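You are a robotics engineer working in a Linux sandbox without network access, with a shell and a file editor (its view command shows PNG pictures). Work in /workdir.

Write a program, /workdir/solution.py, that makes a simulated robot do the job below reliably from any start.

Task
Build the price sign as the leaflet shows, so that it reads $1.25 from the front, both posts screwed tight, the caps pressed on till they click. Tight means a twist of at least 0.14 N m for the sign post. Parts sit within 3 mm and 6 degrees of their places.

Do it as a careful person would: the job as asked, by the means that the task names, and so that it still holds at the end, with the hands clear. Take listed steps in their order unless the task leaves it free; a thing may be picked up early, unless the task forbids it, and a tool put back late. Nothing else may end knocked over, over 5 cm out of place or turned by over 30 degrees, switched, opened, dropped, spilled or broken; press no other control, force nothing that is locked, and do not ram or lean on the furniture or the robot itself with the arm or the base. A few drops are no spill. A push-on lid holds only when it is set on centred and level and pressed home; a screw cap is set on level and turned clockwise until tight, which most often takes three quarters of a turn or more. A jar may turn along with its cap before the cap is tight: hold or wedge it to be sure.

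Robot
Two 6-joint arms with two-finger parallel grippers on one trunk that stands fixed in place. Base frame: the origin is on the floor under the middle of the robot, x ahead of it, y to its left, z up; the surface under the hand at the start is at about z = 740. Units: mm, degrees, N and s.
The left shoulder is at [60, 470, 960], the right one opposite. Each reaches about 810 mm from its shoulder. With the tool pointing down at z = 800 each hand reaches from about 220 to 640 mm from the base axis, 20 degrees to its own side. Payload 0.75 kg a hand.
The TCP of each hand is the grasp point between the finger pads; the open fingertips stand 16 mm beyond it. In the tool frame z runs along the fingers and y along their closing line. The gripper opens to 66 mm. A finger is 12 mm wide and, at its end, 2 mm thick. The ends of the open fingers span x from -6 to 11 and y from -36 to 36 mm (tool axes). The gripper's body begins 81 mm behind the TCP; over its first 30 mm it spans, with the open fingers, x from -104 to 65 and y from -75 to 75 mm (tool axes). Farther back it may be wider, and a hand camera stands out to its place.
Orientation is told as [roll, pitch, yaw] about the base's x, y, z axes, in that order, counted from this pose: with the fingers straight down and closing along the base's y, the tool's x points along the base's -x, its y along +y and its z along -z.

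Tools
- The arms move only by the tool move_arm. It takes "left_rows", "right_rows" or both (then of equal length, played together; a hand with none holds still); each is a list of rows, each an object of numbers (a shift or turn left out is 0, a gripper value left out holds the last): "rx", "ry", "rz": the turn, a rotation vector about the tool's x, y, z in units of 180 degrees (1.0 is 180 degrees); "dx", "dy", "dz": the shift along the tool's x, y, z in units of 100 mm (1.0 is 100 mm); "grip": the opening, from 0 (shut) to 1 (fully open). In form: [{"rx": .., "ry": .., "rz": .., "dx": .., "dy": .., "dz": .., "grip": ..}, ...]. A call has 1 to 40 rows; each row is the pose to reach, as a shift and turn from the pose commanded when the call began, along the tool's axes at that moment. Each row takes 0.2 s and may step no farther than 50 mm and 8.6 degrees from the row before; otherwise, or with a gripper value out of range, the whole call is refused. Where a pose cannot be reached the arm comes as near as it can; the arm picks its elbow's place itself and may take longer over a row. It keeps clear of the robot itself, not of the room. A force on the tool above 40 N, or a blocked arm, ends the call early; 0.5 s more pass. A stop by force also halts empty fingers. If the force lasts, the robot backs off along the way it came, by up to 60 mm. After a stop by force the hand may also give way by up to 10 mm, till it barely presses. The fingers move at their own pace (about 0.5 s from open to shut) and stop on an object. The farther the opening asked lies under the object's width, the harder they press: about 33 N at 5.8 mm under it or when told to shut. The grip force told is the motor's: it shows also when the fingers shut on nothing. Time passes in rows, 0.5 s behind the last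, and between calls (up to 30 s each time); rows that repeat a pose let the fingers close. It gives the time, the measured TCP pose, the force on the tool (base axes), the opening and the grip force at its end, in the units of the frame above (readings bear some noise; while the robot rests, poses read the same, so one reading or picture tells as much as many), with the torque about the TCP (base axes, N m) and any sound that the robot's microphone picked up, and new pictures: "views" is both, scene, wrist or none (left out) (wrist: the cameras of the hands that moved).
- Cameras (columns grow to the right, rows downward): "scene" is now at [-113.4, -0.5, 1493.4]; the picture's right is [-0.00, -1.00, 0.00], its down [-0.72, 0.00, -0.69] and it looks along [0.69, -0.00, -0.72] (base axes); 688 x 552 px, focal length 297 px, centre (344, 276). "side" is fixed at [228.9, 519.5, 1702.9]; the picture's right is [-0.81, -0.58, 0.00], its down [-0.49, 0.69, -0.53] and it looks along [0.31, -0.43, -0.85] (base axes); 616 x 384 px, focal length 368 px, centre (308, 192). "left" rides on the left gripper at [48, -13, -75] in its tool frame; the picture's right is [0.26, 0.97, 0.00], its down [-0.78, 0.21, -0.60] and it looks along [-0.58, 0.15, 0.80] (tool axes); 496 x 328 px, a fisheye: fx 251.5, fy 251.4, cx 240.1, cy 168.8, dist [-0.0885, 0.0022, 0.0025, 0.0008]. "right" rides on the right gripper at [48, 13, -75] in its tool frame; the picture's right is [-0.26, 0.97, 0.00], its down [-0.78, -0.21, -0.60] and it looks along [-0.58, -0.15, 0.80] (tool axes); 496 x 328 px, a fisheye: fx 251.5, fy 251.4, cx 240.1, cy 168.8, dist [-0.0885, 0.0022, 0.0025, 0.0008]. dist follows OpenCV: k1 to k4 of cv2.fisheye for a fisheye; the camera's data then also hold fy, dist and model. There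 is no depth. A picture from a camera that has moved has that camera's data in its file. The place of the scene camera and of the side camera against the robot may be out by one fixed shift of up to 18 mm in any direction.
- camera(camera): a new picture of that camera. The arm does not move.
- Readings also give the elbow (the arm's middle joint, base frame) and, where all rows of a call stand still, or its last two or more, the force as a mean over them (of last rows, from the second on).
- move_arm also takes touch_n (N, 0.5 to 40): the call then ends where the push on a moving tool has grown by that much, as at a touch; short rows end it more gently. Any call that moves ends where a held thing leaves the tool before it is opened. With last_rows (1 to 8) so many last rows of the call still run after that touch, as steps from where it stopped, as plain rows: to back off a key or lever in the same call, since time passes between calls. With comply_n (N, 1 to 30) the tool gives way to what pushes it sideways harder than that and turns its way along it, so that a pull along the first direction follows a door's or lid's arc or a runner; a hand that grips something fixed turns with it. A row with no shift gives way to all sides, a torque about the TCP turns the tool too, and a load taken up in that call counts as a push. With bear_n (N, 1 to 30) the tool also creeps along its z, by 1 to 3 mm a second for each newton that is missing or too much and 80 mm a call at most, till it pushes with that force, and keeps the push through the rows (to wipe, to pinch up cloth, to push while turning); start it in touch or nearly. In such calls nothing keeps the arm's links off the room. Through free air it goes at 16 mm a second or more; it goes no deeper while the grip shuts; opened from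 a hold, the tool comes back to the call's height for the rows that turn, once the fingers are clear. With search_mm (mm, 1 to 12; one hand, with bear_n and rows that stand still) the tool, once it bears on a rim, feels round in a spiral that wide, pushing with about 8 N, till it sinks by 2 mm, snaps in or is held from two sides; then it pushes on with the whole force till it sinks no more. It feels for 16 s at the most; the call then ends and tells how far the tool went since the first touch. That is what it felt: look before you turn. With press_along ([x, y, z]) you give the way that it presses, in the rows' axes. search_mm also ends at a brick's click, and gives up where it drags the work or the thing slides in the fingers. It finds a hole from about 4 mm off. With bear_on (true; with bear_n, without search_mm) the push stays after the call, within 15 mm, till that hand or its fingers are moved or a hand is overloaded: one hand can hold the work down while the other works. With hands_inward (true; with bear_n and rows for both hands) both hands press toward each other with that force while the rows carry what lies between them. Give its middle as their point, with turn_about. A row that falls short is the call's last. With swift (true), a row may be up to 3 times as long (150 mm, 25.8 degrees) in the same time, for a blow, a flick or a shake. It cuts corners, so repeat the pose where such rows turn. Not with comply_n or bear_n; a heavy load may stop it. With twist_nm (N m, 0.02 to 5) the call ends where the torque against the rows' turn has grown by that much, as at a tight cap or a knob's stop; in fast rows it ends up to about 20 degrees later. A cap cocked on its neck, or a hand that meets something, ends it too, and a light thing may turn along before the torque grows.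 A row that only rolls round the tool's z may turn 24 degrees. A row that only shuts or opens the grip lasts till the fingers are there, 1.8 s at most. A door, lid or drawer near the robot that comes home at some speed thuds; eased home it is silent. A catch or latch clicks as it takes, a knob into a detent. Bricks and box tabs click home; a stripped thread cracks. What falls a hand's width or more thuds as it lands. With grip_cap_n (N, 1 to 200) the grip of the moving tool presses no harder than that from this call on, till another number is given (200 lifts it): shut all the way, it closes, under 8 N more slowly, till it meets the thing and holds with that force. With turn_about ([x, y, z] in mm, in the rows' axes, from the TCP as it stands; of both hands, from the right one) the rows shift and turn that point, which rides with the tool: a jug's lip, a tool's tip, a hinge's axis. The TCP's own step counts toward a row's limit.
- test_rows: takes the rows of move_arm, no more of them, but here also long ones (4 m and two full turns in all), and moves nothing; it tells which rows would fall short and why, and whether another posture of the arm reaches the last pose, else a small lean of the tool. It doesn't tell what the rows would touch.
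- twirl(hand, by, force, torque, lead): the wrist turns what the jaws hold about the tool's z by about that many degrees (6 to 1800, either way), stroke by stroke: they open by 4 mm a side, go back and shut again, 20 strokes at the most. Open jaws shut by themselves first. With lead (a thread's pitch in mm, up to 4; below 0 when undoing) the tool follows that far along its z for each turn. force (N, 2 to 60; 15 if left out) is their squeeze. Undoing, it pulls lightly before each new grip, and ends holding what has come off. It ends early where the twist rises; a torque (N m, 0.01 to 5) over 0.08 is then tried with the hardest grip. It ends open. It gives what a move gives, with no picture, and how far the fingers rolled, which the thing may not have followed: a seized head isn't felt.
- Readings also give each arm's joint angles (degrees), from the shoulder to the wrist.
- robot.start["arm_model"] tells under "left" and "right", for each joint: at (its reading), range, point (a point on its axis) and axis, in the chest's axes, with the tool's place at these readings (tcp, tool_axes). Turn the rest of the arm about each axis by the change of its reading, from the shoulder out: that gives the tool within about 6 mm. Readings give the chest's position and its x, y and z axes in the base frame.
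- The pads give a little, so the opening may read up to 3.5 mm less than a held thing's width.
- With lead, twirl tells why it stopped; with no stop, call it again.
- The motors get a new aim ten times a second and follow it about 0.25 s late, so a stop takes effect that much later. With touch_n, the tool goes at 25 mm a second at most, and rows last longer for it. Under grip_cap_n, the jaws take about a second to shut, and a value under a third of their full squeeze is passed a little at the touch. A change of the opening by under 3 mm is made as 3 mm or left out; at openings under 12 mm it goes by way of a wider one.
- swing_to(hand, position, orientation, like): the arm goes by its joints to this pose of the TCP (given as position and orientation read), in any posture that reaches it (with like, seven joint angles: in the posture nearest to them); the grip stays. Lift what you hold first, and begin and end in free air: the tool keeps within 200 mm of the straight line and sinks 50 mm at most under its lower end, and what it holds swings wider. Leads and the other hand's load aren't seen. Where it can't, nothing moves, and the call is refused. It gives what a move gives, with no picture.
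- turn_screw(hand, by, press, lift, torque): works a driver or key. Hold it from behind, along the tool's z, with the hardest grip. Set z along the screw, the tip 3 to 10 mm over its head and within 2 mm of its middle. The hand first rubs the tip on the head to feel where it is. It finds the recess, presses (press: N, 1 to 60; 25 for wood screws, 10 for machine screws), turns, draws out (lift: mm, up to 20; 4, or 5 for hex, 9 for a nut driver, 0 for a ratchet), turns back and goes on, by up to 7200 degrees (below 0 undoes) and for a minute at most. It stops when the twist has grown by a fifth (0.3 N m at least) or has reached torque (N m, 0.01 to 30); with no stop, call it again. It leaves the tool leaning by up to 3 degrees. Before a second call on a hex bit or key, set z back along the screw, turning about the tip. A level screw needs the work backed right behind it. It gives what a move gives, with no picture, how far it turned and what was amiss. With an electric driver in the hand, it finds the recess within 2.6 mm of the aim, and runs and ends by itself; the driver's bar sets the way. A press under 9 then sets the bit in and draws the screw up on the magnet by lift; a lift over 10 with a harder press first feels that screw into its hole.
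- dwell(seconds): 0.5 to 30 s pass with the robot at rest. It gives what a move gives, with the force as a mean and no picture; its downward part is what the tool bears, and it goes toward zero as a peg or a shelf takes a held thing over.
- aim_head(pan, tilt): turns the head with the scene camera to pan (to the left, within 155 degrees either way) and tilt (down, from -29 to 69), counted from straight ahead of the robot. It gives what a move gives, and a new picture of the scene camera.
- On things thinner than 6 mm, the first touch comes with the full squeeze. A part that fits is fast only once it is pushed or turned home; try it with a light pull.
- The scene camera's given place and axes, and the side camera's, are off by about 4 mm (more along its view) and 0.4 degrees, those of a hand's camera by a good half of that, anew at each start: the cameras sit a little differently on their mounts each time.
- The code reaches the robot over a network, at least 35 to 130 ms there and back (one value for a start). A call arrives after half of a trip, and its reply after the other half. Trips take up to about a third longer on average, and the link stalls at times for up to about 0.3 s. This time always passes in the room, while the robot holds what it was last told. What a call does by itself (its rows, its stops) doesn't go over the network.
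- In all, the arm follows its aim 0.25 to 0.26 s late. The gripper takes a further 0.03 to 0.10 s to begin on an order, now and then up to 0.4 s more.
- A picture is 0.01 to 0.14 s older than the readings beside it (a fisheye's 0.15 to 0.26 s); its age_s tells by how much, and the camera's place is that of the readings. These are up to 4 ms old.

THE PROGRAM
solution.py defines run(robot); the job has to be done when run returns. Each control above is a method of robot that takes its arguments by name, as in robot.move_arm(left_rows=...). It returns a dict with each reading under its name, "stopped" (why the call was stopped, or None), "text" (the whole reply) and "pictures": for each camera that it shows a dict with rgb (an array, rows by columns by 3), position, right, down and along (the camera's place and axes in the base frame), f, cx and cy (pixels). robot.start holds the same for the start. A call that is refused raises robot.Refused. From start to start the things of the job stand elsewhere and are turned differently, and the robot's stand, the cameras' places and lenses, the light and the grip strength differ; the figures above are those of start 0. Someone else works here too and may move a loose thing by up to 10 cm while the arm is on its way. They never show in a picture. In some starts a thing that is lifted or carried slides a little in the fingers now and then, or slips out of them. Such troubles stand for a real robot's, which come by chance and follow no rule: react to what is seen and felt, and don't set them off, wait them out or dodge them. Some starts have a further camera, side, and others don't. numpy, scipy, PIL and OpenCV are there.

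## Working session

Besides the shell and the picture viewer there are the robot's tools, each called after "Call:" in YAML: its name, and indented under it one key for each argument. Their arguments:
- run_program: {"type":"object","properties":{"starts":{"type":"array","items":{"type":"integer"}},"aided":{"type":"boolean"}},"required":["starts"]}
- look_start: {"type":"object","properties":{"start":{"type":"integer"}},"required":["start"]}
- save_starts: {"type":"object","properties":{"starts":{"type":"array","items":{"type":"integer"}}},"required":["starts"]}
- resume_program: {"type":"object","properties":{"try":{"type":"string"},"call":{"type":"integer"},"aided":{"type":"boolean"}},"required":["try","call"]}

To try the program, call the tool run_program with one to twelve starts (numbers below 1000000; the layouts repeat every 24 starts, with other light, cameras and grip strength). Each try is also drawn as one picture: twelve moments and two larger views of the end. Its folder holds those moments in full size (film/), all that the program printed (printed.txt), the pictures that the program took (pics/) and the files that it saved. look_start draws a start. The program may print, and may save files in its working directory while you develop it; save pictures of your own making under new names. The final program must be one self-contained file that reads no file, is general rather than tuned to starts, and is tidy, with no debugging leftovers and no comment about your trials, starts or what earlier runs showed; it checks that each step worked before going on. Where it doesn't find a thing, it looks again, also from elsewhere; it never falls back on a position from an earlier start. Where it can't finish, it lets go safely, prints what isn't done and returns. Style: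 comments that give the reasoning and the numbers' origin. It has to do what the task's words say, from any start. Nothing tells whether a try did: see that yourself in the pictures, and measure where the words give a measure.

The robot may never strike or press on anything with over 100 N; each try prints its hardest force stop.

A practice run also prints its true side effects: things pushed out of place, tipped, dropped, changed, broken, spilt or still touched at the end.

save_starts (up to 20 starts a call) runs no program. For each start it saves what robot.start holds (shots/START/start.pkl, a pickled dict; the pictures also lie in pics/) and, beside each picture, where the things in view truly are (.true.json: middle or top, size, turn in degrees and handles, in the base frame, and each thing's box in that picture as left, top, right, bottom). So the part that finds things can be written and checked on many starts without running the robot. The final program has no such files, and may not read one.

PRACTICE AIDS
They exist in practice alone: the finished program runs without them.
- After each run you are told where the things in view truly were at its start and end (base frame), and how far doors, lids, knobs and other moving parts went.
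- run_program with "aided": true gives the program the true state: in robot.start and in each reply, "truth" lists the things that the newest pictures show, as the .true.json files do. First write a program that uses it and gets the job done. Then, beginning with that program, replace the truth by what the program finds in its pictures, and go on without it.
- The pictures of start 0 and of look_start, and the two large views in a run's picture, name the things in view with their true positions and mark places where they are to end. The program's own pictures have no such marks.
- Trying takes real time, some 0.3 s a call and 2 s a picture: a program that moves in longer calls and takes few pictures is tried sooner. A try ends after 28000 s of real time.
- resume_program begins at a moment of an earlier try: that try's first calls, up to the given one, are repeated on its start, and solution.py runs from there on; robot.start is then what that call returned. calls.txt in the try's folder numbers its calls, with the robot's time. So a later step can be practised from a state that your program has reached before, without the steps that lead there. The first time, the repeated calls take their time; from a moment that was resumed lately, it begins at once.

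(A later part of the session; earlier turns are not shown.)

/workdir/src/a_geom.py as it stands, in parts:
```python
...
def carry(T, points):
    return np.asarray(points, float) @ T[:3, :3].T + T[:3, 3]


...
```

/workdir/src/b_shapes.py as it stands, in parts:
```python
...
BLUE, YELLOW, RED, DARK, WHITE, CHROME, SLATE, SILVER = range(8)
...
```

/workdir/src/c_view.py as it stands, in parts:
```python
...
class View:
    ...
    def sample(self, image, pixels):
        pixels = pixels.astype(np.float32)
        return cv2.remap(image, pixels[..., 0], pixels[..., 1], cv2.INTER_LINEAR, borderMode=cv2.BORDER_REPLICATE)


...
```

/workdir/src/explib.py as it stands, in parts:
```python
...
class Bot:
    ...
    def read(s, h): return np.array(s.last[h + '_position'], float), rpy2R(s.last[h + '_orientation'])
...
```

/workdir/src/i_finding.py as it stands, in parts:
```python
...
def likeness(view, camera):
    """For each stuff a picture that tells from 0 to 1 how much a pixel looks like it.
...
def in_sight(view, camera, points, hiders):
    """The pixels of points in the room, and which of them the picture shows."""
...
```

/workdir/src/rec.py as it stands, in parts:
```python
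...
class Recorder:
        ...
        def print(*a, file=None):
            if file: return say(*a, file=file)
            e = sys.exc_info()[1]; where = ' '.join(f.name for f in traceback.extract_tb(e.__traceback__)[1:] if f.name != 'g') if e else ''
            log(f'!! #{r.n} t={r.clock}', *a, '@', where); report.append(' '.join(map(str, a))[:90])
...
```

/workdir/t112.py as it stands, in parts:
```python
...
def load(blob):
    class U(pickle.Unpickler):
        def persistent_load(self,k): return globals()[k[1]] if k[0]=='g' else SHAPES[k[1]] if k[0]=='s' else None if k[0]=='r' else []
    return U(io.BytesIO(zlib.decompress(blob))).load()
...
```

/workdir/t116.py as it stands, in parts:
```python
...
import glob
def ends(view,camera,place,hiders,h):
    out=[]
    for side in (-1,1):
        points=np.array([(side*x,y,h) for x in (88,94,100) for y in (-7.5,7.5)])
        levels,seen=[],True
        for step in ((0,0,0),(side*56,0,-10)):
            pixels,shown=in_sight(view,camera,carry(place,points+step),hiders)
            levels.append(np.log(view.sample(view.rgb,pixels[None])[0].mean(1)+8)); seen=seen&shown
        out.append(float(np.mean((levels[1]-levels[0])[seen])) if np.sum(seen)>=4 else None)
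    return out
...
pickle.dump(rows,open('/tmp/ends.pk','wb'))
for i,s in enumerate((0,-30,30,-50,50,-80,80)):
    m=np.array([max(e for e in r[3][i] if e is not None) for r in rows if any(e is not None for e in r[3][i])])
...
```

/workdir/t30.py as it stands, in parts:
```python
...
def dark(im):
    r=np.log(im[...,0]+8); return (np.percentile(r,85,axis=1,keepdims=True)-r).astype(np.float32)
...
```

```bash
cd /workdir && python - <<'E'
s=open('t116.py').read()
a=s.index('def ends'); b=s.index('rows=[]')
s=s[:a]+'''def dark(view,camera,place,points,hiders):
    view.likeness=view.likeness or likeness(view,camera)
    pixels,seen=in_sight(view,camera,carry(place,points),hiders)
    return float(view.sample(view.likeness[DARK].astype(np.float32),pixels[None])[0][seen].mean()) if seen.sum()>=4 else np.nan
def ends(view,camera,place,hiders,h):
    return [[dark(view,camera,place,[(side*x,y,10) for x in xs for y in (-4,4)],hiders) for side in (-1,1)] for xs in ((98,104,110),(144,150,156))]
'''+s[b:s.index('for i,s in')]
open('t116.py','w').write(s)
E
OMP_NUM_THREADS=1 python t116.py; cat > t117.py <<'E'
import pickle, numpy as np, warnings; warnings.simplefilter('ignore')
rows=pickle.load(open('/tmp/ends.pk','rb')); A=np.array([r[3] for r in rows])
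for i,s in enumerate((0,-30,30,-50,50,-80,80)):
    m=np.nanmin(A[:,i,0],1); m=m[~np.isnan(m)]
    d=np.nanmax(A[:,i,0]-A[:,i,1],1); d=d[~np.isnan(d)]
    print(s,'inner min',len(m),np.percentile(m,[0,1,5,25,50,75,95]).round(2),' step',len(d),np.percentile(d,[0,5,25,50,75,95,100]).round(2))
for r in rows:
    if np.nanmin(r[3][0][0])<0.5: print(r[:3],np.round(r[3][0],2).tolist())
E
python t117.py | head -60
```

```text
0 inner min 274 [0.63 0.92 0.97 1.   1.   1.   1.  ]  step 252 [0.12 0.44 1.   1.   1.   1.   1.  ]
-30 inner min 244 [0.   0.   0.   0.28 1.   1.   1.  ]  step 205 [-0.23 -0.01  0.04  0.17  0.33  0.9   1.  ]
30 inner min 301 [0.   0.   0.   0.   0.17 0.71 1.  ]  step 261 [-0.68  0.    0.    0.03  0.2   0.45  1.  ]
-50 inner min 251 [0.   0.   0.   0.   0.88 1.   1.  ]  step 183 [-0.76  0.    0.    0.    0.    0.24  0.52]
50 inner min 324 [0. 0. 0. 0. 0. 0. 1.]  step 272 [-1.   -0.03  0.    0.    0.    0.    0.66]
-80 inner min 221 [0. 0. 0. 0. 1. 1. 1.]  step 168 [-0.6   0.    0.    0.    0.    0.    0.32]
80 inner min 342 [0.   0.   0.   0.   0.   0.82 1.  ]  step 278 [-0.47  0.    0.    0.    0.    0.    0.41]
```

```bash
cd /workdir; ls; wc -l src/*.py; cmp solution.py bak/final032.py && echo same
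```

```text
audit.py
bak
bundle.pkl
bundle.py
bundle2.py
capfit.pkl
caplooks.pkl
dead.py
dev.py
e1.py
e200.py
ed.py
ex1.py
ex2.py
ex3.py
ex4.py
ex5.py
ex6.py
ex7.py
ex8.py
ex9.py
exlib.py
faces.pkl
jb.py
lay.py
lg.py
m1.txt
m2.txt
mk.py
mock.py
mockall.sh
mounts.pkl
mv.py
mv13.pkl
mv16.pkl
pics
pulls.pkl
refine.py
rp.py
runs
seq
seq.py
shots
solution.py
src
st.py
start0
t1.py
t10.py
t100.py
t101.py
t102.py
t103.py
t104.py
t105.py
t106.py
t107.py
t11.py
t110.py
t111.py
t112.py
t113.py
t114.py
t115.sh
t116.py
t117.py
t12.py
t13.py
t14.py
t15.py
t16.py
t17.py
t18.py
t19.py
t2.py
t20.py
t21.py
t22.py
t23.py
t24.py
t25.py
t26.py
t27.py
t28.py
t29.py
t3.py
t30.py
t31.py
t32.py
t33.py
t34.py
t35.py
t36.py
t37.py
t38.py
t39.py
t4.py
t40.py
t41.py
t42.py
t43.py
t44.py
t45.py
t46.py
t47.py
t48.py
t49.py
t5.py
t50.py
t51.py
t52.py
t53.py
t54.py
t55.py
t56.py
t6.py
t60.py
t61.py
t62.py
t63.py
t64.py
t65.py
t66.py
t67.py
t7.py
t70.py
t71.py
t72.py
t73.py
t74.py
t75.py
t76.py
t77.py
t78.py
t79.py
t8.py
t80.py
t81.py
t82.py
t83.py
t84.py
t85.py
t86.py
t87.py
t88.py
t89.py
t9.py
t90.py
t91.py
t92.py
t93.py
t94.py
t95.py
t96.py
t97.py
t98.py
t99.py
tile.py
tj.py
v
views.pkl
zoom.py
   172 src/a_geom.py
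   176 src/b_shapes.py
   193 src/c_view.py
    59 src/d_hand.py
    95 src/e_parts.py
    77 src/explib.py
   149 src/f_belief.py
   236 src/g_arm.py
   234 src/h_room.py
   374 src/i_finding.py
   329 src/j_handling.py
   225 src/k_site.py
   209 src/l_fitting.py
   274 src/m_build.py
    99 src/n_job.py
   144 src/rec.py
  3045 total
same
```

```bash
cd /workdir; cat src/i_finding.py
```

```text
# ---------------------------------------------------------------------------
# Finding things: colours say where a thing may be, its edges whether it is there.
# ---------------------------------------------------------------------------

# The table between the robot's deck, the leaflets, the neighbouring kit and the wall.
TABLE_GRID = np.array(list(itertools.product(np.arange(205, 745, 4.0), np.arange(-480, 700, 4.0), [TABLE])))


def likeness(view, camera):
    """For each stuff a picture that tells from 0 to 1 how much a pixel looks like it.
    Colours count against the table's, which takes out the light's strength and cast."""
    pixels = view.project(carry(inverse(camera.pose), TABLE_GRID[::23]))
    u, v = np.round(pixels[view.sees(pixels)]).astype(int).T
    smooth = cv2.GaussianBlur(view.rgb, (0, 0), 0.8) + 8
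    table = smooth[v, u][smooth[v, u, 0] > 1.1 * smooth[v, u, 2]]  # wood is the only large thing redder than blue
    r, g, b = np.log(smooth / (np.median(table, 0) if len(table) else 128)).transpose(2, 0, 1)
    blue, red, yellow = ramp(b - r, 0.65, 0.95), ramp(r - g, 0.25, 0.55), ramp(g - b, 0.3, 0.6)
    grey = np.maximum(ramp(b - r, 0.1, 0.25) * ramp(-r, 0.1, 0.3), ramp(-g, 0.55, 0.85))
    # Unlike the walls and the table's glare, which are as grey, a fallen post is narrow.
    silver = ramp(cv2.morphologyEx(b - r, cv2.MORPH_TOPHAT, np.ones((27, 27))), 0.1, 0.22) * ramp(r, -0.5, -0.25)
    return {BLUE: blue, RED: red, YELLOW: yellow, DARK: grey * (1 - blue) * (1 - red), CHROME: silver * (1 - blue)}


def covered(view, camera, small, large):
    """The pixels on which these solids are seen, with a margin."""
    mask, back = np.zeros((view.height, view.width), np.uint8), inverse(camera.pose)
    for shape, place in small:
        points = carry(back @ place, shape.skin)
        points = points[unit(points)[:, 2] > 0.3]
        if len(points):
            cv2.fillConvexPoly(mask, cv2.convexHull(np.round(view.project(points)).astype(np.int32)), 1)
    rows, columns = np.mgrid[0:view.height:4, 0:view.width:4]
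    far = view.rays(np.c_[columns.ravel(), rows.ravel()] + 1.5) * 2000
    for shape, place in large:
        there = inverse(back @ place)
        hidden = shape.hides(there[:3, 3], carry(there, far), 0).reshape(rows.shape)
        mask |= np.kron(hidden, np.ones((4, 4), np.uint8))[:view.height, :view.width]
    return (cv2.dilate(mask, np.ones((5, 5), np.uint8)) > 0) | ~view.usable


UNSEEN = 0.3  # what a hidden point counts, between the 0 of a wrong look and the 1 of the right one


def peaks(scores, places, most):
    """The best few (score, place) that lie apart."""
    found = []
    while len(found) < most and scores.max(initial=0) > 0.42:
        found.append((scores.max(), places[scores.argmax()]))
        scores = np.where(length(places - found[-1][1]) < 25, 0, scores)
    return found


def colour_sightings(view, camera, like, hidden, points, rests, grid, most):
    """The few (score, pose) at which a thing's points fall best on its colour. rests are the ways in which
    it may lie at the origin, grid the places to try."""
    back = inverse(camera.pose)
    image = cv2.GaussianBlur(np.where(hidden, UNSEEN, like).astype(np.float32), (0, 0), 0.8)
    wide = cv2.dilate(image, np.ones((7, 7), np.uint8))

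    def values(image, P):
        P = carry(back, P)
        return np.where(P[..., 2] > 20, view.sample(image, view.project(P)), UNSEEN).mean(1)

    found, kept = [], []
    for rest in rests:
        turned = carry(rest, points)
        places = grid[np.concatenate([values(wide, part[:, None] + turned[:6]) > 0.5 for part in np.array_split(grid, 4)])]
        if len(places):
            places = places[::len(places) // 8000 + 1]
            scores = values(image, places[:, None] + turned)
            found += [(score, shifted(rest, at)) for score, at in peaks(scores, places, most)]
    for score, place in sorted(found, key=lambda item: -item[0]):
        if len(kept) < most and all(length(carry(place, points) - carry(other, points)).mean() > 12 for _, other in kept):
            kept.append((score, place))
    return kept


def post_sightings(view, camera, hidden, grid, most):
    """A standing post mirrors the table: the few (score, pose) at which its sides fall best on edges."""
    level = np.log(cv2.GaussianBlur(view.rgb, (0, 0), 0.7) + 12)
    du, dv = (cv2.Sobel(level, cv2.CV_32F, *order, scale=1 / 8) for order in ((1, 0), (0, 1)))
    # For each of twelve directions, where an edge runs that way rather than across it.
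    edges = np.array([cv2.dilate(ramp(length(c * du + s * dv) - 1.5 * length(c * dv - s * du), 0.005, 0.04), np.ones((2, 2)))
                      for c, s in zip(np.cos(np.arange(12) * np.pi / 12), np.sin(np.arange(12) * np.pi / 12))])
    edges[:, hidden] = UNSEEN
    back = inverse(camera.pose)
    grid = grid[view.sees(view.project(carry(back, grid + 20 * UP))) & (carry(back, grid)[:, 2] > 20)]
    side, scores = unit(np.cross(UP, grid - camera.pose[:3, 3])), np.zeros(len(grid))
    rows = SHAPES["post"].rounds[::4, 2:4]
    for radius, z in rows:
        ends = [view.project(carry(back, grid + s * radius * side + z * UP)) for s in (-1, 1)]
        direction = np.round(np.arctan2(*(ends[1] - ends[0]).T[::-1]) * 12 / np.pi).astype(int) % 12
        for u, v in (np.ceil(end).astype(int).T for end in ends):
            scores += edges[direction, v.clip(0, view.height - 1), u.clip(0, view.width - 1)] / (2 * len(rows))
    return [(score, pose(at)) for score, at in peaks(scores, grid, most)]


def scattered(points):
    return np.random.default_rng(0).permutation(points)[:90]


def turns(angles):
    return [pose(R=rot_z(angle)) for angle in angles]


# A post that has fallen over rests on the upper edge of its foot and on its tip.
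FALLEN = pose((0, 0, 16.4), rot_y(94.9))


def resting(place):
    """The nearest pose in which a thing stands on the table or, if it is not upright, lies there as a fallen post."""
    if upright(place):
        return standing(*place[:2, 3], yaw_of(place))
    return standing(*place[:2, 3], yaw_of(place @ inverse(FALLEN))) @ FALLEN


# For each kind: its stuff, points that show this stuff, and how it may rest on the table.
# The rack and the stand, which face the robot, are known by the plain rims of the tiles and of the red card in them.
LOOKS = {
    "rack": (YELLOW, scattered([np.add(at, (0.84 * x, -3, z)) for kind, at in CONTENTS["rack"]
                                for x in (SHAPES[kind].low[0], SHAPES[kind].high[0]) for z in range(18, 72, 9)]),
             turns(range(-130, -49, 4))),
    "stand": (RED, scattered([(x, 20, z) for x in range(-88, 89, 11)
                              for z in (21 if abs(x) > 70 else 74 - 14 * (x / 95) ** 2, 81 - 14 * (x / 95) ** 2)]),
              turns(range(-130, -49, 8))),
    "base": (BLUE, scattered(SHAPES["base"].skin * 0.96), turns(range(0, 180, 4))),
    "tile rail": (DARK, scattered(SHAPES["tile rail"].skin * (1, 0.8, 0.9)), turns(range(0, 180, 3))),
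    "grooved rail": (DARK, scattered(SHAPES["grooved rail"].skin * (1, 0.8, 0.9)), turns(range(0, 180, 3))),
    "cap": (RED, scattered(SHAPES["cap"].skin * 0.8), turns([0])),
    "post": (CHROME, scattered([(0, y, z) for z in range(2, 146, 5) for y in ((-6, 0, 6) if z < POST_FOOT else (0,))]),
             [turn @ FALLEN for turn in turns(range(0, 360, 3))]),
}
# The stuffs for which each kind could be taken.
MISTAKEN = {"base": (DARK,), "rack": (DARK,), "stand": (DARK,), "tile rail": (DARK, CHROME),
            "grooved rail": (DARK, CHROME), "tile": (YELLOW, DARK, CHROME), "point tile": (YELLOW, DARK, CHROME),
            "cap": (RED,), "header card": (RED, DARK), "foot card": (DARK,), "post": ()}
# Slots that tell the base's front from its back, and the tile rail from the grooved one: points in the
# slots, and the steps from there to points that are plain on either.
MARKS = {"base": ([(x, FOOT_SLOT_Y, BASE_TOP - 1) for x in range(-14, 15, 4)], [(0, -2 * FOOT_SLOT_Y, 0)]),
         "tile rail": ([(x, 0, 19) for x in (-86, -80, -74, -4, 4, 74, 80, 86)], [(0, -7.5, 1), (0, 7.5, 1)])}


def in_sight(view, camera, points, hiders):
    """The pixels of points in the room, and which of them the picture shows."""
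    P = carry(inverse(camera.pose), points)
    pixels = view.project(P)
    seen = (P[:, 2] > 5) & view.sees(pixels)
    for shape, place in hiders:
        back = inverse(place)
        seen[seen] = ~shape.hides(carry(back, camera.pose[:3, 3]), carry(back, points[seen]), 0.5)
    return pixels, seen


def slot_contrast(view, camera, kind, place, hiders):
    """How much darker, as a logarithm, a base's or rail's marks are than plain; None if they are hidden."""
    points, steps = MARKS["base" if kind == "base" else "tile rail"]
    points = np.add(points, (0, 0, 2 * (kind == "grooved rail")))
    levels, seen = [], True
    for step in [(0, 0, 0)] + steps:
        pixels, shown = in_sight(view, camera, carry(place, points + step), hiders)
        levels.append(np.log(view.sample(view.rgb, pixels[None])[0].mean(1) + 8))
        seen = seen & shown
    return float(np.mean((np.mean(levels[1:], 0) - levels[0])[seen])) if np.sum(seen) >= 4 else None


# The middle lines of the price's characters, in mm on a tile's face.
STROKES = {"$": [(7, 11), (4, 16), (-3, 16), (-7, 11), (-5, 5), (5, -5), (7, -11), (3, -16), (-4, -16), (-7, -11)],
           "1": [(-4, 12), (3, 17), (3, -18)],
           "2": [(-7, 10), (-4, 17), (3, 17), (7, 11), (5, 3), (-6, -13), (-7, -17), (8, -17)],
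           "5": [(7, 17), (-6, 17), (-6, 1), (0, 5), (6, 1), (7, -10), (3, -17), (-3, -17), (-7, -10)]}


def read_tile(view, camera, tile, hiders):
    """How well a tile's face matches each character; nothing if the face is hidden."""
    x, z = np.meshgrid(np.arange(-16, 17.0), np.arange(69, 13, -1.0))
    points = carry(tile.pose, np.c_[x.ravel(), np.full(x.size, -TILE_THICK / 2), z.ravel()])
    pixels, seen = in_sight(view, camera, points, hiders)
    if seen.mean() < 0.95:
        return {}
    level = np.log(view.sample(view.rgb, pixels.reshape(*x.shape, 2))[..., 0] + 8)
    ink, scores = (np.percentile(level, 85, axis=1, keepdims=True) - level).astype(np.float32), {}
    for sign, stroke in STROKES.items():
        glyph = cv2.polylines(np.zeros((48, 26), np.float32), [np.array(stroke) * (1, -1) + (13, 24)], False, 1, 3)
        scores[sign] = cv2.matchTemplate(ink, cv2.GaussianBlur(glyph, (0, 0), 1.3), cv2.TM_CCOEFF_NORMED).max()
    return scores


STATION_HEIGHT = 995.0  # the fingers then pass 90 mm above the tallest loose thing
SWEEP = [np.array([x, y, TABLE]) for x in (540.0, 360.0) for y in (300.0, 100.0, -100.0, -300.0, 500.0)]


class Finding(Room):
    def __init__(self, robot):
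        super().__init__(robot)
        self.head, self.views, self.surveyed = None, [], False

    def expect(self, kind):
        """A thing of the kit that is yet to be found."""
        body = self.add(kind, pose(), np.zeros(6))
        body.lost = True
        for part, at in CONTENTS.get(kind, ()):
            self.add(part, pose(at), sigmas((2, 1, 0.6) if kind == "stand" else (0.5, 0.4, 0.3), (1.5, 0.4, 0.5)), body)
        return body

    def overview(self):
        view = View(self.robot.camera(camera="scene")["pictures"]["scene"])
        if self.head is None:
            self.head = self.belief.add(Body("camera", view.given), sigmas(9.0, 0.4))
        return view, self.head

    def lay(self, body, place, shift, angle):
        """The body lies on the table at place, give or take so many mm and degrees."""
        self.belief.put(body, None, place, np.zeros(6))
        self.belief.loosen(body, on_table(body, shift, angle))

    def sightings(self, body, view, camera):
        stuff, points, rests = LOOKS[body.kind]
        known = [other for other in self.bodies if not other.missing]
        small = [(other.shape, other.pose) for other in known if stuff in MISTAKEN[other.kind]]
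        small += [solid for arm in self.arms.values() if arm is not camera.parent for solid in arm.solids()]
        large = FIXTURES + [(NEIGHBOUR_KIT, rack.pose) for rack in known if rack.kind == "rack"]
        hidden = covered(view, camera, small, large)
        found = []
        if stuff == CHROME:
            grid = TABLE_GRID
            for other in known:
                at, shape = carry(inverse(other.pose), grid), other.shape
                grid = grid[np.any((at < shape.low - 9) | (at > shape.high + 9), 1)]
            found = post_sightings(view, camera, hidden, grid, 8)
            if not self.surveyed:  # nothing has been touched yet, so none has fallen
                return found
        view.likeness = view.likeness or likeness(view, camera)
        return found + colour_sightings(view, camera, view.likeness[stuff], hidden, points, rests, TABLE_GRID, 5)

    def search(self, body, view, camera):
        """Looks for a lost body all over one picture."""
        hiders, old, finds = self.hiders(camera, body, True), (body.parent, body.place), []
        facing = body.pose[:3, 0] if self.riders(body) else None
        for score, place in self.sightings(body, view, camera):
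            self.lay(body, place, *((15.0, 6.0) if body.kind == "stand" else (5.0, 3.0)))
            match = self.belief.match(view, camera, body, hiders, shape=self.whole(body))
            # A far cap is too small for its edges to tell; chrome, which has only edges, must show them well.
            share = match.share if match else score * (body.kind == "cap")
            if share > (0.5 if body.kind != "post" else 0.76 if upright(place) else 0.62) and share + score > 1.1:
                place = place @ nudge(match.moved) if match else place
                if body.kind == "base" and facing is not None:  # what is built on it may hide its slot
                    place = place @ pose(R=rot_z(180 * (place[:3, 0] @ facing < 0)))
                else:
                    place = self.made_out(body, place, view, camera, hiders)
                finds += [] if place is None else [(share + score, place)]
        if not finds:
            self.belief.put(body, *old, sigmas(3.0, 3.0))
            body.lost = True
            return False
        place = max(finds, key=lambda find: find[0])[1]
        body.place, body.checked = place, False
        self.lay(body, resting(place), 10.0 + length(place[:3, 3] - camera.pose[:3, 3]) / 200, 2.5)
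        match = self.belief.match(view, camera, body, hiders, shape=self.whole(body))
        if match and match.share > 0.5:
            self.belief.accept(match, camera, body)
        return True

    def made_out(self, body, place, view, camera, hiders):
        """The pose of a find, a base's turned to have its slot in front; None if the find stands in another thing
        or is the other rail."""
        others = [(other.shape, other.pose) for other in self.bodies if not other.missing and not other.rides_on(body)]
        if clearance([(body.shape, place)], others, 1) < -4:
            return None
        if body.kind != "base" and not body.kind.endswith("rail"):
            return place
        contrast = slot_contrast(view, camera, body.kind, place, hiders)
        if contrast is None:
            return None
        if body.kind == "base":
            return place @ pose(R=rot_z(180 * (contrast < 0))) if abs(contrast) > 0.15 else None
        # The tile rail's slots are darker by 0.7 and more; the grooved rail is plain there to within 0.1.
        return place if (contrast > 0.35) == (body.kind == "tile rail") else None

    def review(self, views):
        """Fits all that the pictures (view, camera) show, and notes which loose things are no longer where they were.
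        Gives for each body in view the best share of its outline that was found."""
        shares, plain = {}, set()
        for view, camera in views:
            for body, match in self.study(view, camera).items():
                shares[body] = max(match.share, shares.get(body, 0.0))
                plain |= {body} if len(match.outline.pixels) > (18 if body.kind == "cap" else 45) else set()
        for body in plain:
            body.checked |= shares[body] > (0.68 if body.shape is SHAPES["post"] else 0.55)
            vouched = any(shares[other] > 0.6 for other in plain if other.rides_on(body))
            if body.parent is None and shares[body] < (0.25 if body.checked else 0.42) and not vouched:
                body.lost = True
        # A false find may have been drawn onto a true one.
        for one, other in itertools.combinations([body for body in self.bodies if body.parent is None and not body.lost], 2):
            if length((one.pose - other.pose)[:2, 3]) < 15:
                one.lost = other.lost = True
        return shares

    def look(self, *arms):
        self.call("dwell", seconds=0.5)  # the pictures are a quarter of a second old
        self.views = [(self.picture(arm), arm.camera) for arm in arms]
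        return self.review(self.views)

    def search_all(self, views):
        for kind in LOOKS:
            # What stands in a lost thing would pass for a loose part of its kind, and the red card for a cap.
            alike = self.all(kind, "header card") if kind == "cap" else self.all(kind)
            for body in self.all(kind):
                if body.lost and not any(other.missing and other.parent is not None for other in alike):
                    any(self.search(body, *view) for view in views)

    def peer(self, point, tried, yaws=range(-120, 121, 30)):
        """Looks down on a point between a hand's fingers, from a place that is not among those tried for it."""
        options = []
        for arm, yaw, ahead in itertools.product(self.arms.values(), yaws, (140, 70, 200)):
            at = point[:2] - ahead * rot_z(yaw)[:2, 0]
            for height in (STATION_HEIGHT, STATION_HEIGHT + 60):
                q = arm.aim(pose((*at, height), tool_axes(yaw)), 1)
                new = min([length(at - old) for aim, old in tried if length(aim - point) < 60] + [160])
                if reserve(q) > 5 and new > 60:
                    cost = (np.abs(q - arm.q).max() / 90 + abs(ahead - 140) / 100 + (height - STATION_HEIGHT) / 50
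                            + 3 * bool(arm.held) - new / 60)
                    options.append((cost, at, arm, q))
        for _, at, arm, q in sorted(options, key=lambda option: option[0]):
            if self.room(arm, q, self.obstacles(arm, other_arm=False), 25) >= 25:
                tried.append((point, at))
                self.travel(arm, q, None if arm.held else FULL_OPENING)
                return self.look(arm)
        self.views = []
        return {}

    def find(self, patience):
        """Looks from ever more places until all loose things are found and have been seen from close by."""
        tried, swept, misses, overviewed = [], [], collections.Counter(), False
        for _ in range(patience):
            self.search_all(self.views)
            doubtful = [body for body in self.bodies if body.parent is None and (body.lost or not body.checked)]
            if not doubtful:
                return
            # Posts first, since the arms keep clear only of those that they know.
            body = min(doubtful, key=lambda body: (body.lost, body.kind != "post"))
            if not body.lost:
                share = self.peer(body.pose[:3, 3], tried).get(body, 0.0)
                misses[body] += 1
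                if not body.checked and misses[body] % 3 == 0:
                    body.checked, body.lost = share > 0.5, share <= 0.5
            elif not overviewed:
                for arm in self.arms.values():
                    self.withdraw(arm)
                self.views, overviewed = [self.overview()], True
            else:
                # Where it was seen last, then ever farther from there.
                last = body.pose[:3, 3] * (1, 1, 0) + TABLE * UP
                points = SWEEP + [last] * int(last[0] > 0)
                swept.append(min(points, key=lambda point: length(point - last) * (last[0] > 0)
                                 + 250 * sum(length(point - old) < 1 for old in swept)))
                self.peer(swept[-1], tried)

    def read_tiles(self, rack):
        """The tile for each character of the price."""
        tiles, tried, read = self.all("tile"), [], {}
        for x in (0, -50, 50, 0, -50, 50):
            facing = int(yaw_of(rack.pose)) + 90
            shares = self.peer(carry(rack.pose, (x, 30, 0)), tried, (facing, facing - 20, facing + 20))
            for (view, camera), tile in itertools.product(self.views, tiles):
                scores = read_tile(view, camera, tile, self.hiders(camera, tile)) if shares.get(tile, 0) > 0.6 else {}
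                sign = max(scores, key=scores.get, default=None)
                # The right character matches by about 0.9, the most similar wrong one by 0.75.
                if sign and scores[sign] > read.get(sign, (0.82, None))[0]:
                    read[sign] = scores[sign], tile
            if len({tile for _, tile in read.values()}) == len(STROKES):
                return {".": self.all("point tile")[0], **{sign: tile for sign, (_, tile) in read.items()}}
        raise Stuck("the tiles cannot be read")
```

```bash
cd /workdir; cat t116.py t117.py; cat src/h_room.py
```

```text
# contrast at the ends of lying rails, at the believed pose and shifted along the length
from t112 import *
import glob
def dark(view,camera,place,points,hiders):
    view.likeness=view.likeness or likeness(view,camera)
    pixels,seen=in_sight(view,camera,carry(place,points),hiders)
    return float(view.sample(view.likeness[DARK].astype(np.float32),pixels[None])[0][seen].mean()) if seen.sum()>=4 else np.nan
def ends(view,camera,place,hiders,h):
    return [[dark(view,camera,place,[(side*x,y,10) for x in xs for y in (-4,4)],hiders) for side in (-1,1)] for xs in ((98,104,110),(144,150,156))]
rows=[]
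for f in sorted(glob.glob('runs/0[23]*/log.pk')):
    pics={}; d='/workdir/'+f[:-7]; befores={}
    for name,kw,r,k in stream(d):
        if name=='camera': pics={k:r['pictures'],**{a:b for a,b in pics.items() if a>k-4}}
        if name=='note' and kw=='before' and r[0] in pics and r[1]!='scene': befores[r[0],r[1]]=r[2]
        if name=='note' and kw=='look' and (r[0],r[1]) in befores:
            J=load(befores.pop((r[0],r[1]))); a=J.arms[r[1]]; v=None
            a.camera.place=inverse(a.pose)@r[2]['arms'][r[1]][3]
            for b,(kind,P,lost,parent) in zip(J.bodies,r[2]['bodies']):
                if kind.endswith('rail') and parent is None and not lost and b.checked and length((P-a.camera.pose)[:3,3])<NEAR:
                    if v is None: v=View(pic(pics[r[0]][r[1]])); mask_fingers(v,MOUNT[r[1]],a.opening)
                    H=J.hiders(a.camera,b)
                    rows.append((f[5:-7],r[0],kind,[ends(v,a.camera,P@pose((s,0,0)),H,RAIL_HEIGHT[kind]) for s in (0,-30,30,-50,50,-80,80)]))
pickle.dump(rows,open('/tmp/ends.pk','wb'))
import pickle, numpy as np, warnings; warnings.simplefilter('ignore')
rows=pickle.load(open('/tmp/ends.pk','rb')); A=np.array([r[3] for r in rows])
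for i,s in enumerate((0,-30,30,-50,50,-80,80)):
    m=np.nanmin(A[:,i,0],1); m=m[~np.isnan(m)]
    d=np.nanmax(A[:,i,0]-A[:,i,1],1); d=d[~np.isnan(d)]
    print(s,'inner min',len(m),np.percentile(m,[0,1,5,25,50,75,95]).round(2),' step',len(d),np.percentile(d,[0,5,25,50,75,95,100]).round(2))
for r in rows:
    if np.nanmin(r[3][0][0])<0.5: print(r[:3],np.round(r[3][0],2).tolist())
# ---------------------------------------------------------------------------
# The room: what is in the way, free paths, and looking.
# ---------------------------------------------------------------------------

# The robot's own deck, the wall on the left at its nearest, and the leaflets that lean back behind the kit.
FIXTURES = [(Shape().block((-400, 185), (-700, 700), (600, 835), 60), pose()),
            (Shape().block((-400, 1100), (648, 800), (600, 1600), 200), pose()),
            (Shape().solid([(x, y, z) for x, z in ((748, TABLE), (1000, TABLE), (880, 1015), (1000, 1015))
                            for y in (-280, 400)], 60), pose())]
NEIGHBOUR_KIT = Shape().block((270, 1000), (-330, 330), (0, 150), 60)  # in the tile rack's frame
# A standing post tips at a touch, so it is given a berth: a wide one on long moves, which are the least exact.
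POST_BERTH = {wary: Shape().pillar(0, 0, 40 if wary else 20, 0, POST_TOP + 10) for wary in (False, True)}
REST = {hand: joints(hand, pose((265, -ROLL_SIGN[hand] * 430, 1040), tool_axes())) for hand in HANDS}


class Room(Rig):
    def __init__(self, robot):
        super().__init__(robot)
        self.bodies = []

    def add(self, kind, place, sigma, parent=None):
        self.bodies.append(self.belief.add(Body(kind, place, parent), sigma))
        return self.bodies[-1]

    def all(self, *kinds):
        return [body for body in self.bodies if body.kind in kinds]

    def obstacles(self, arm, skip=(), wary=False, other_arm=True):
        """What the arm must not touch."""
        found = FIXTURES + [(NEIGHBOUR_KIT, rack.pose) for rack in self.all("rack")]
        for body in self.bodies:
            if body not in skip and not body.rides_on(arm) and (other_arm or not body.rides_on(self.other(arm))):
                loose_post = body.kind == "post" and body.parent is None
                found.append((POST_BERTH[wary] if loose_post else body.shape, body.pose))
        return found + self.other(arm).solids() if other_arm else found

    def room(self, arm, q, obstacles, far, opening=None):
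        """The clearance of the arm, and of what it holds, in a posture."""
        solids = arm.solids(q, opening)
        if arm.held is not None:
            solids.append((arm.held.shape, arm.pose_at(q) @ arm.held.place))
        return clearance(solids, obstacles, min(far, above_table(solids)))

    def free(self, arm, path, obstacles, margin, ends):
        """Whether a path of postures keeps the margin; over its ends it may be as tight as they are."""
        tools = [forward(arm.hand, q) for q in path]
        travel = np.cumsum([length((B - A)[:2, 3]) + 2 * length(gap(A, B)[3:]) for A, B in zip(tools[:1] + tools, tools)])
        needed = np.minimum(margin, np.minimum(ends[0] + 0.1 * travel, ends[1] + 0.1 * (travel[-1] - travel)) - 2)
        order = sorted(range(len(path)), key=lambda i: i % 4)
        return all(self.room(arm, path[i], obstacles, margin) >= needed[i] for i in order)

    def route(self, arm, goal, wary):
        """Postures from here to the goal, by way of postures that lift the hand as little as will do."""
        obstacles, margin = self.obstacles(arm, wary=wary), 35 if wary else 14
        ends = [self.room(arm, q, obstacles, margin) for q in (arm.q, goal)]
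        if wary and min(ends) < 0:
            obstacles = self.obstacles(arm)
            ends = [self.room(arm, q, obstacles, margin) for q in (arm.q, goal)]
        # The hand is wide, so it may have to roll before it sets out or after it has arrived.
        detours = (lambda a, b: [], lambda a, b: [np.r_[a[:5], b[5]]], lambda a, b: [np.r_[b[:5], a[5]]])
        for (back, lifts), detour in itertools.product(((0, (40, 80, 130)), (0, (40,)), (50, (40, 80))), detours):
            up, down = ladder(arm.hand, arm.q, back, lifts), ladder(arm.hand, goal, 0, lifts)
            for i, j in sorted(itertools.product(range(len(up)), range(len(down))), key=sum):
                path = joint_line(up[:i + 1] + detour(up[i], down[j]) + down[j::-1])
                if self.free(arm, path, obstacles, margin, ends):
                    return path[1:]
        return None

    def travel(self, arm, goal, opening=None, onward=0.0):
        """Goes to a posture or a true tool pose by a free path. The other arm gives way, also for
        the stretch that the tool is to go onward from there."""
        q = arm.aim(goal) if np.ndim(goal) == 2 else goal
        if reserve(q) < -6:
            raise Stuck("a pose is out of the %s arm's reach" % arm.hand)
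        self.make_room(arm, [q, joints(arm.hand, forward(arm.hand, q) @ pose((0, 0, onward)))])
        path = self.route(arm, q, True)
        if path is None:
            self.withdraw(self.other(arm))
            path = self.route(arm, q, True) or self.route(arm, q, False)
        if path is None:
            raise Stuck("no free path for the %s arm" % arm.hand)
        stopped = self.follow(arm, path, 150 if arm.held else 200, opening)
        if stopped:
            raise Stuck("the %s arm was stopped: %s" % (arm.hand, stopped))

    def make_room(self, arm, postures):
        other = self.other(arm)
        if any(clearance(arm.solids(q, FULL_OPENING), other.solids(), 40) < 40 for q in postures if q is not None):
            self.withdraw(other)

    def withdraw(self, arm):
        if np.abs(arm.q - REST[arm.hand]).max() < 5:
            return
        path = self.route(arm, REST[arm.hand], True) or self.route(arm, REST[arm.hand], False)
        if path is None or self.follow(arm, path, 200):
            raise Stuck("the %s arm could not withdraw" % arm.hand)

    def picture(self, arm):
        view = View(self.robot.camera(camera=arm.hand)["pictures"][arm.hand])
        mask_fingers(view, arm.camera.place, arm.opening)
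        return view

    def riders(self, body):
        return [other for other in self.bodies if other is not body and other.rides_on(body)]

    def whole(self, body):
        """The shape of a body with all that stands in it. These parts are square to it, or turned about."""
        shape = Shape()
        for part in [body] + self.riders(body):
            shape.join(part.shape, gap(body.pose, part.pose)[:3])
        return shape

    def hiders(self, camera, body, whole=False):
        found = [(other.shape, other.pose) for other in self.bodies
                 if not (other is body or other.missing or whole and other.rides_on(body))]
        for arm in self.arms.values():
            if arm is not camera.parent:
                found += [solid for solid in arm.solids() if solid[0] is not LENS_SOLID]
        return found + FIXTURES[:1]

    def slack(self, body):
        """How far a body may have been displaced unnoticed, as a covariance."""
        if isinstance(body.parent, Arm):  # flat pads let it slide and turn in their plane
            return spread_about(inverse(body.place), sigmas((3, 0.5, 3), (1, 6, 1)) * flushness(body))
        if body.parent is None:
            return on_table(body, 6.0, 3.0)
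        return np.diag((sigmas((1.5, 1.0, 2.0), 2.0) if body.play is None else body.play) ** 2)

    def widened(self, match, view, camera, body, hiders, **options):
        """In place of a poor match, a clearly better one that has the body displaced. A held part may also have
        sunk between the pads, as far as its top stands above their ends."""
        start = place = body.place
        down = -body.pose[2, :3]
        held = carry(body.parent.pose, (0, 0, FINGERTIP))[2] if isinstance(body.parent, Arm) else np.inf
        for sunk in np.arange(0, max(carry(body.pose, body.shape.skin)[:, 2].max() - held, 1), 12):
            if match.share < 0.68:
                body.place = start @ pose(sunk * down)
                wider = self.belief.match(view, camera, body, hiders, self.slack(body), **options)
                if wider and wider.share > max(0.7, match.share + 0.15) and len(wider.outline.pixels) > 30:
                    match, place = wider, body.place
        body.place = place
        return match

    def study(self, view, camera):
        """Fits all that a picture shows. Gives the matches."""
        back, matches = inverse(camera.pose), {}
        near = [body for body in self.bodies if not body.missing and length((back @ body.pose)[:3, 3]) < NEAR]
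        # Large, clear things first: once they have placed the camera, small ones are not mistaken.
        near.sort(key=lambda body: FITTING_ORDER.index(body.kind))
        # One straight edge is easily taken for the next, so things with parts in them are first placed as a whole.
        holders = [body for body in near if body.parent is None and self.riders(body)]
        for body in holders:
            hiders, options = self.hiders(camera, body, True), dict(shape=self.whole(body), trueness=0.7)
            match = self.belief.match(view, camera, body, hiders, **options)
            if match and len(match.outline.pixels) > 70:
                matches[body] = match = self.widened(match, view, camera, body, hiders, **options)
                if match.share > 0.6:
                    self.belief.accept(match, camera, body)
        for first_round in (True, False):
            for body in list(near):
                hiders = self.hiders(camera, body)
                match = self.belief.match(view, camera, body, hiders)
                if match is None:
                    if not first_round or matches:
                        near.remove(body)
                    continue
                if first_round and (match.share < 0.7 or match.reach > 10 and len(match.outline.pixels) < 70):
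                    continue
                if body not in holders:
                    match = self.widened(match, view, camera, body, hiders)
                if match.share >= (SEEN if match.reach <= 10 else 0.6):
                    self.belief.accept(match, camera, body)
                matches.setdefault(body, match)
                near.remove(body)
        return matches

    def calibrate_camera(self, arm):
        """The open fingers show how the camera sits on the hand."""
        view = View(self.robot.camera(camera=arm.hand)["pictures"][arm.hand])
        fingers = Shape()
        fingers.edges = np.vstack([FINGER_OUTLINE[side].edges + np.eye(14)[1] * side * arm.opening / 2
                                   for side in (-1, 1)])
        hand = self.belief.add(Body("fingers", pose(), arm), np.zeros(6))
        match = self.belief.match(view, arm.camera, hand, [], shape=fingers)
        if match and match.share > SEEN:
            self.belief.accept(match, arm.camera, hand)


NEAR = 480.0  # farther things are too small in a picture to be measured
SEEN = 0.45  # the share of a thing's outline that has to be found; clutter gives up to about 0.35


def flushness(body):
    """A card lies flush with the pads, so it is better known out of their plane than a thick part is."""
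    return np.where(sigmas((0, 1, 0), (1, 0, 1)) * body.kind.endswith("card"), 0.25, 1.0)


def on_table(body, shift, angle):
    """The covariance of a thing that may have slid and turned on the table by so many mm and degrees."""
    rise, tilt = (0.1, 0.05) if upright(body.place) else (0.5, 0.5)
    angle = 0.0 if upright(body.place) and body.kind in ROUND else angle
    return spread_about(pose(R=body.place[:3, :3].T), sigmas((shift, shift, rise), (tilt, tilt, angle)))


FITTING_ORDER = ["base", "rack", "stand", "header card", "tile rail", "grooved rail", "foot card", "tile",
                 "point tile", "cap", "post"]


def above_table(solids):
    return min(np.min(shape.skin @ T[2, :3]) + T[2, 3] for shape, T in solids) - TABLE


def ladder(hand, q, back, lifts):
    """Ever higher postures: the tool goes back along its fingers, then straight up, drawn in as far as the arm's
    reach requires; from there on the whole arm swings up."""
    T, rungs = forward(hand, q) @ pose((0, 0, -back)), [q]
    inward = unit((SHOULDER[hand] - T[:3, 3] + T[:3, 2] * WRIST_TO_TCP) * (1, 1, 0))
    for by in (0, *lifts) if back else lifts:
        lifted = (joints(hand, shifted(T, by * (UP + share * inward))) for share in (0, 0.25, 0.5))
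        rungs += [p for p in lifted if reserve(p) >= min(0, reserve(q)) and np.abs(p - q).max() < 100][:1]
    while len(rungs) < 7 and rungs[-1][1] - 8 > LOWEST[1]:
        rungs.append(rungs[-1] - (0, 8, 0, 0, 0, 0))
    return rungs


def joint_line(corners):
    path = [corners[0]]
    for a, b in zip(corners, corners[1:]):
        span = np.abs(b - a) @ (9, 9, 7, 2.5, 3.5, 1.8)  # about how many mm the hand's far points move
        if span > 1e-6:
            path += list(np.linspace(a, b, int(span / 22) + 2)[1:])
    return path if len(path) > 1 else path * 2
```

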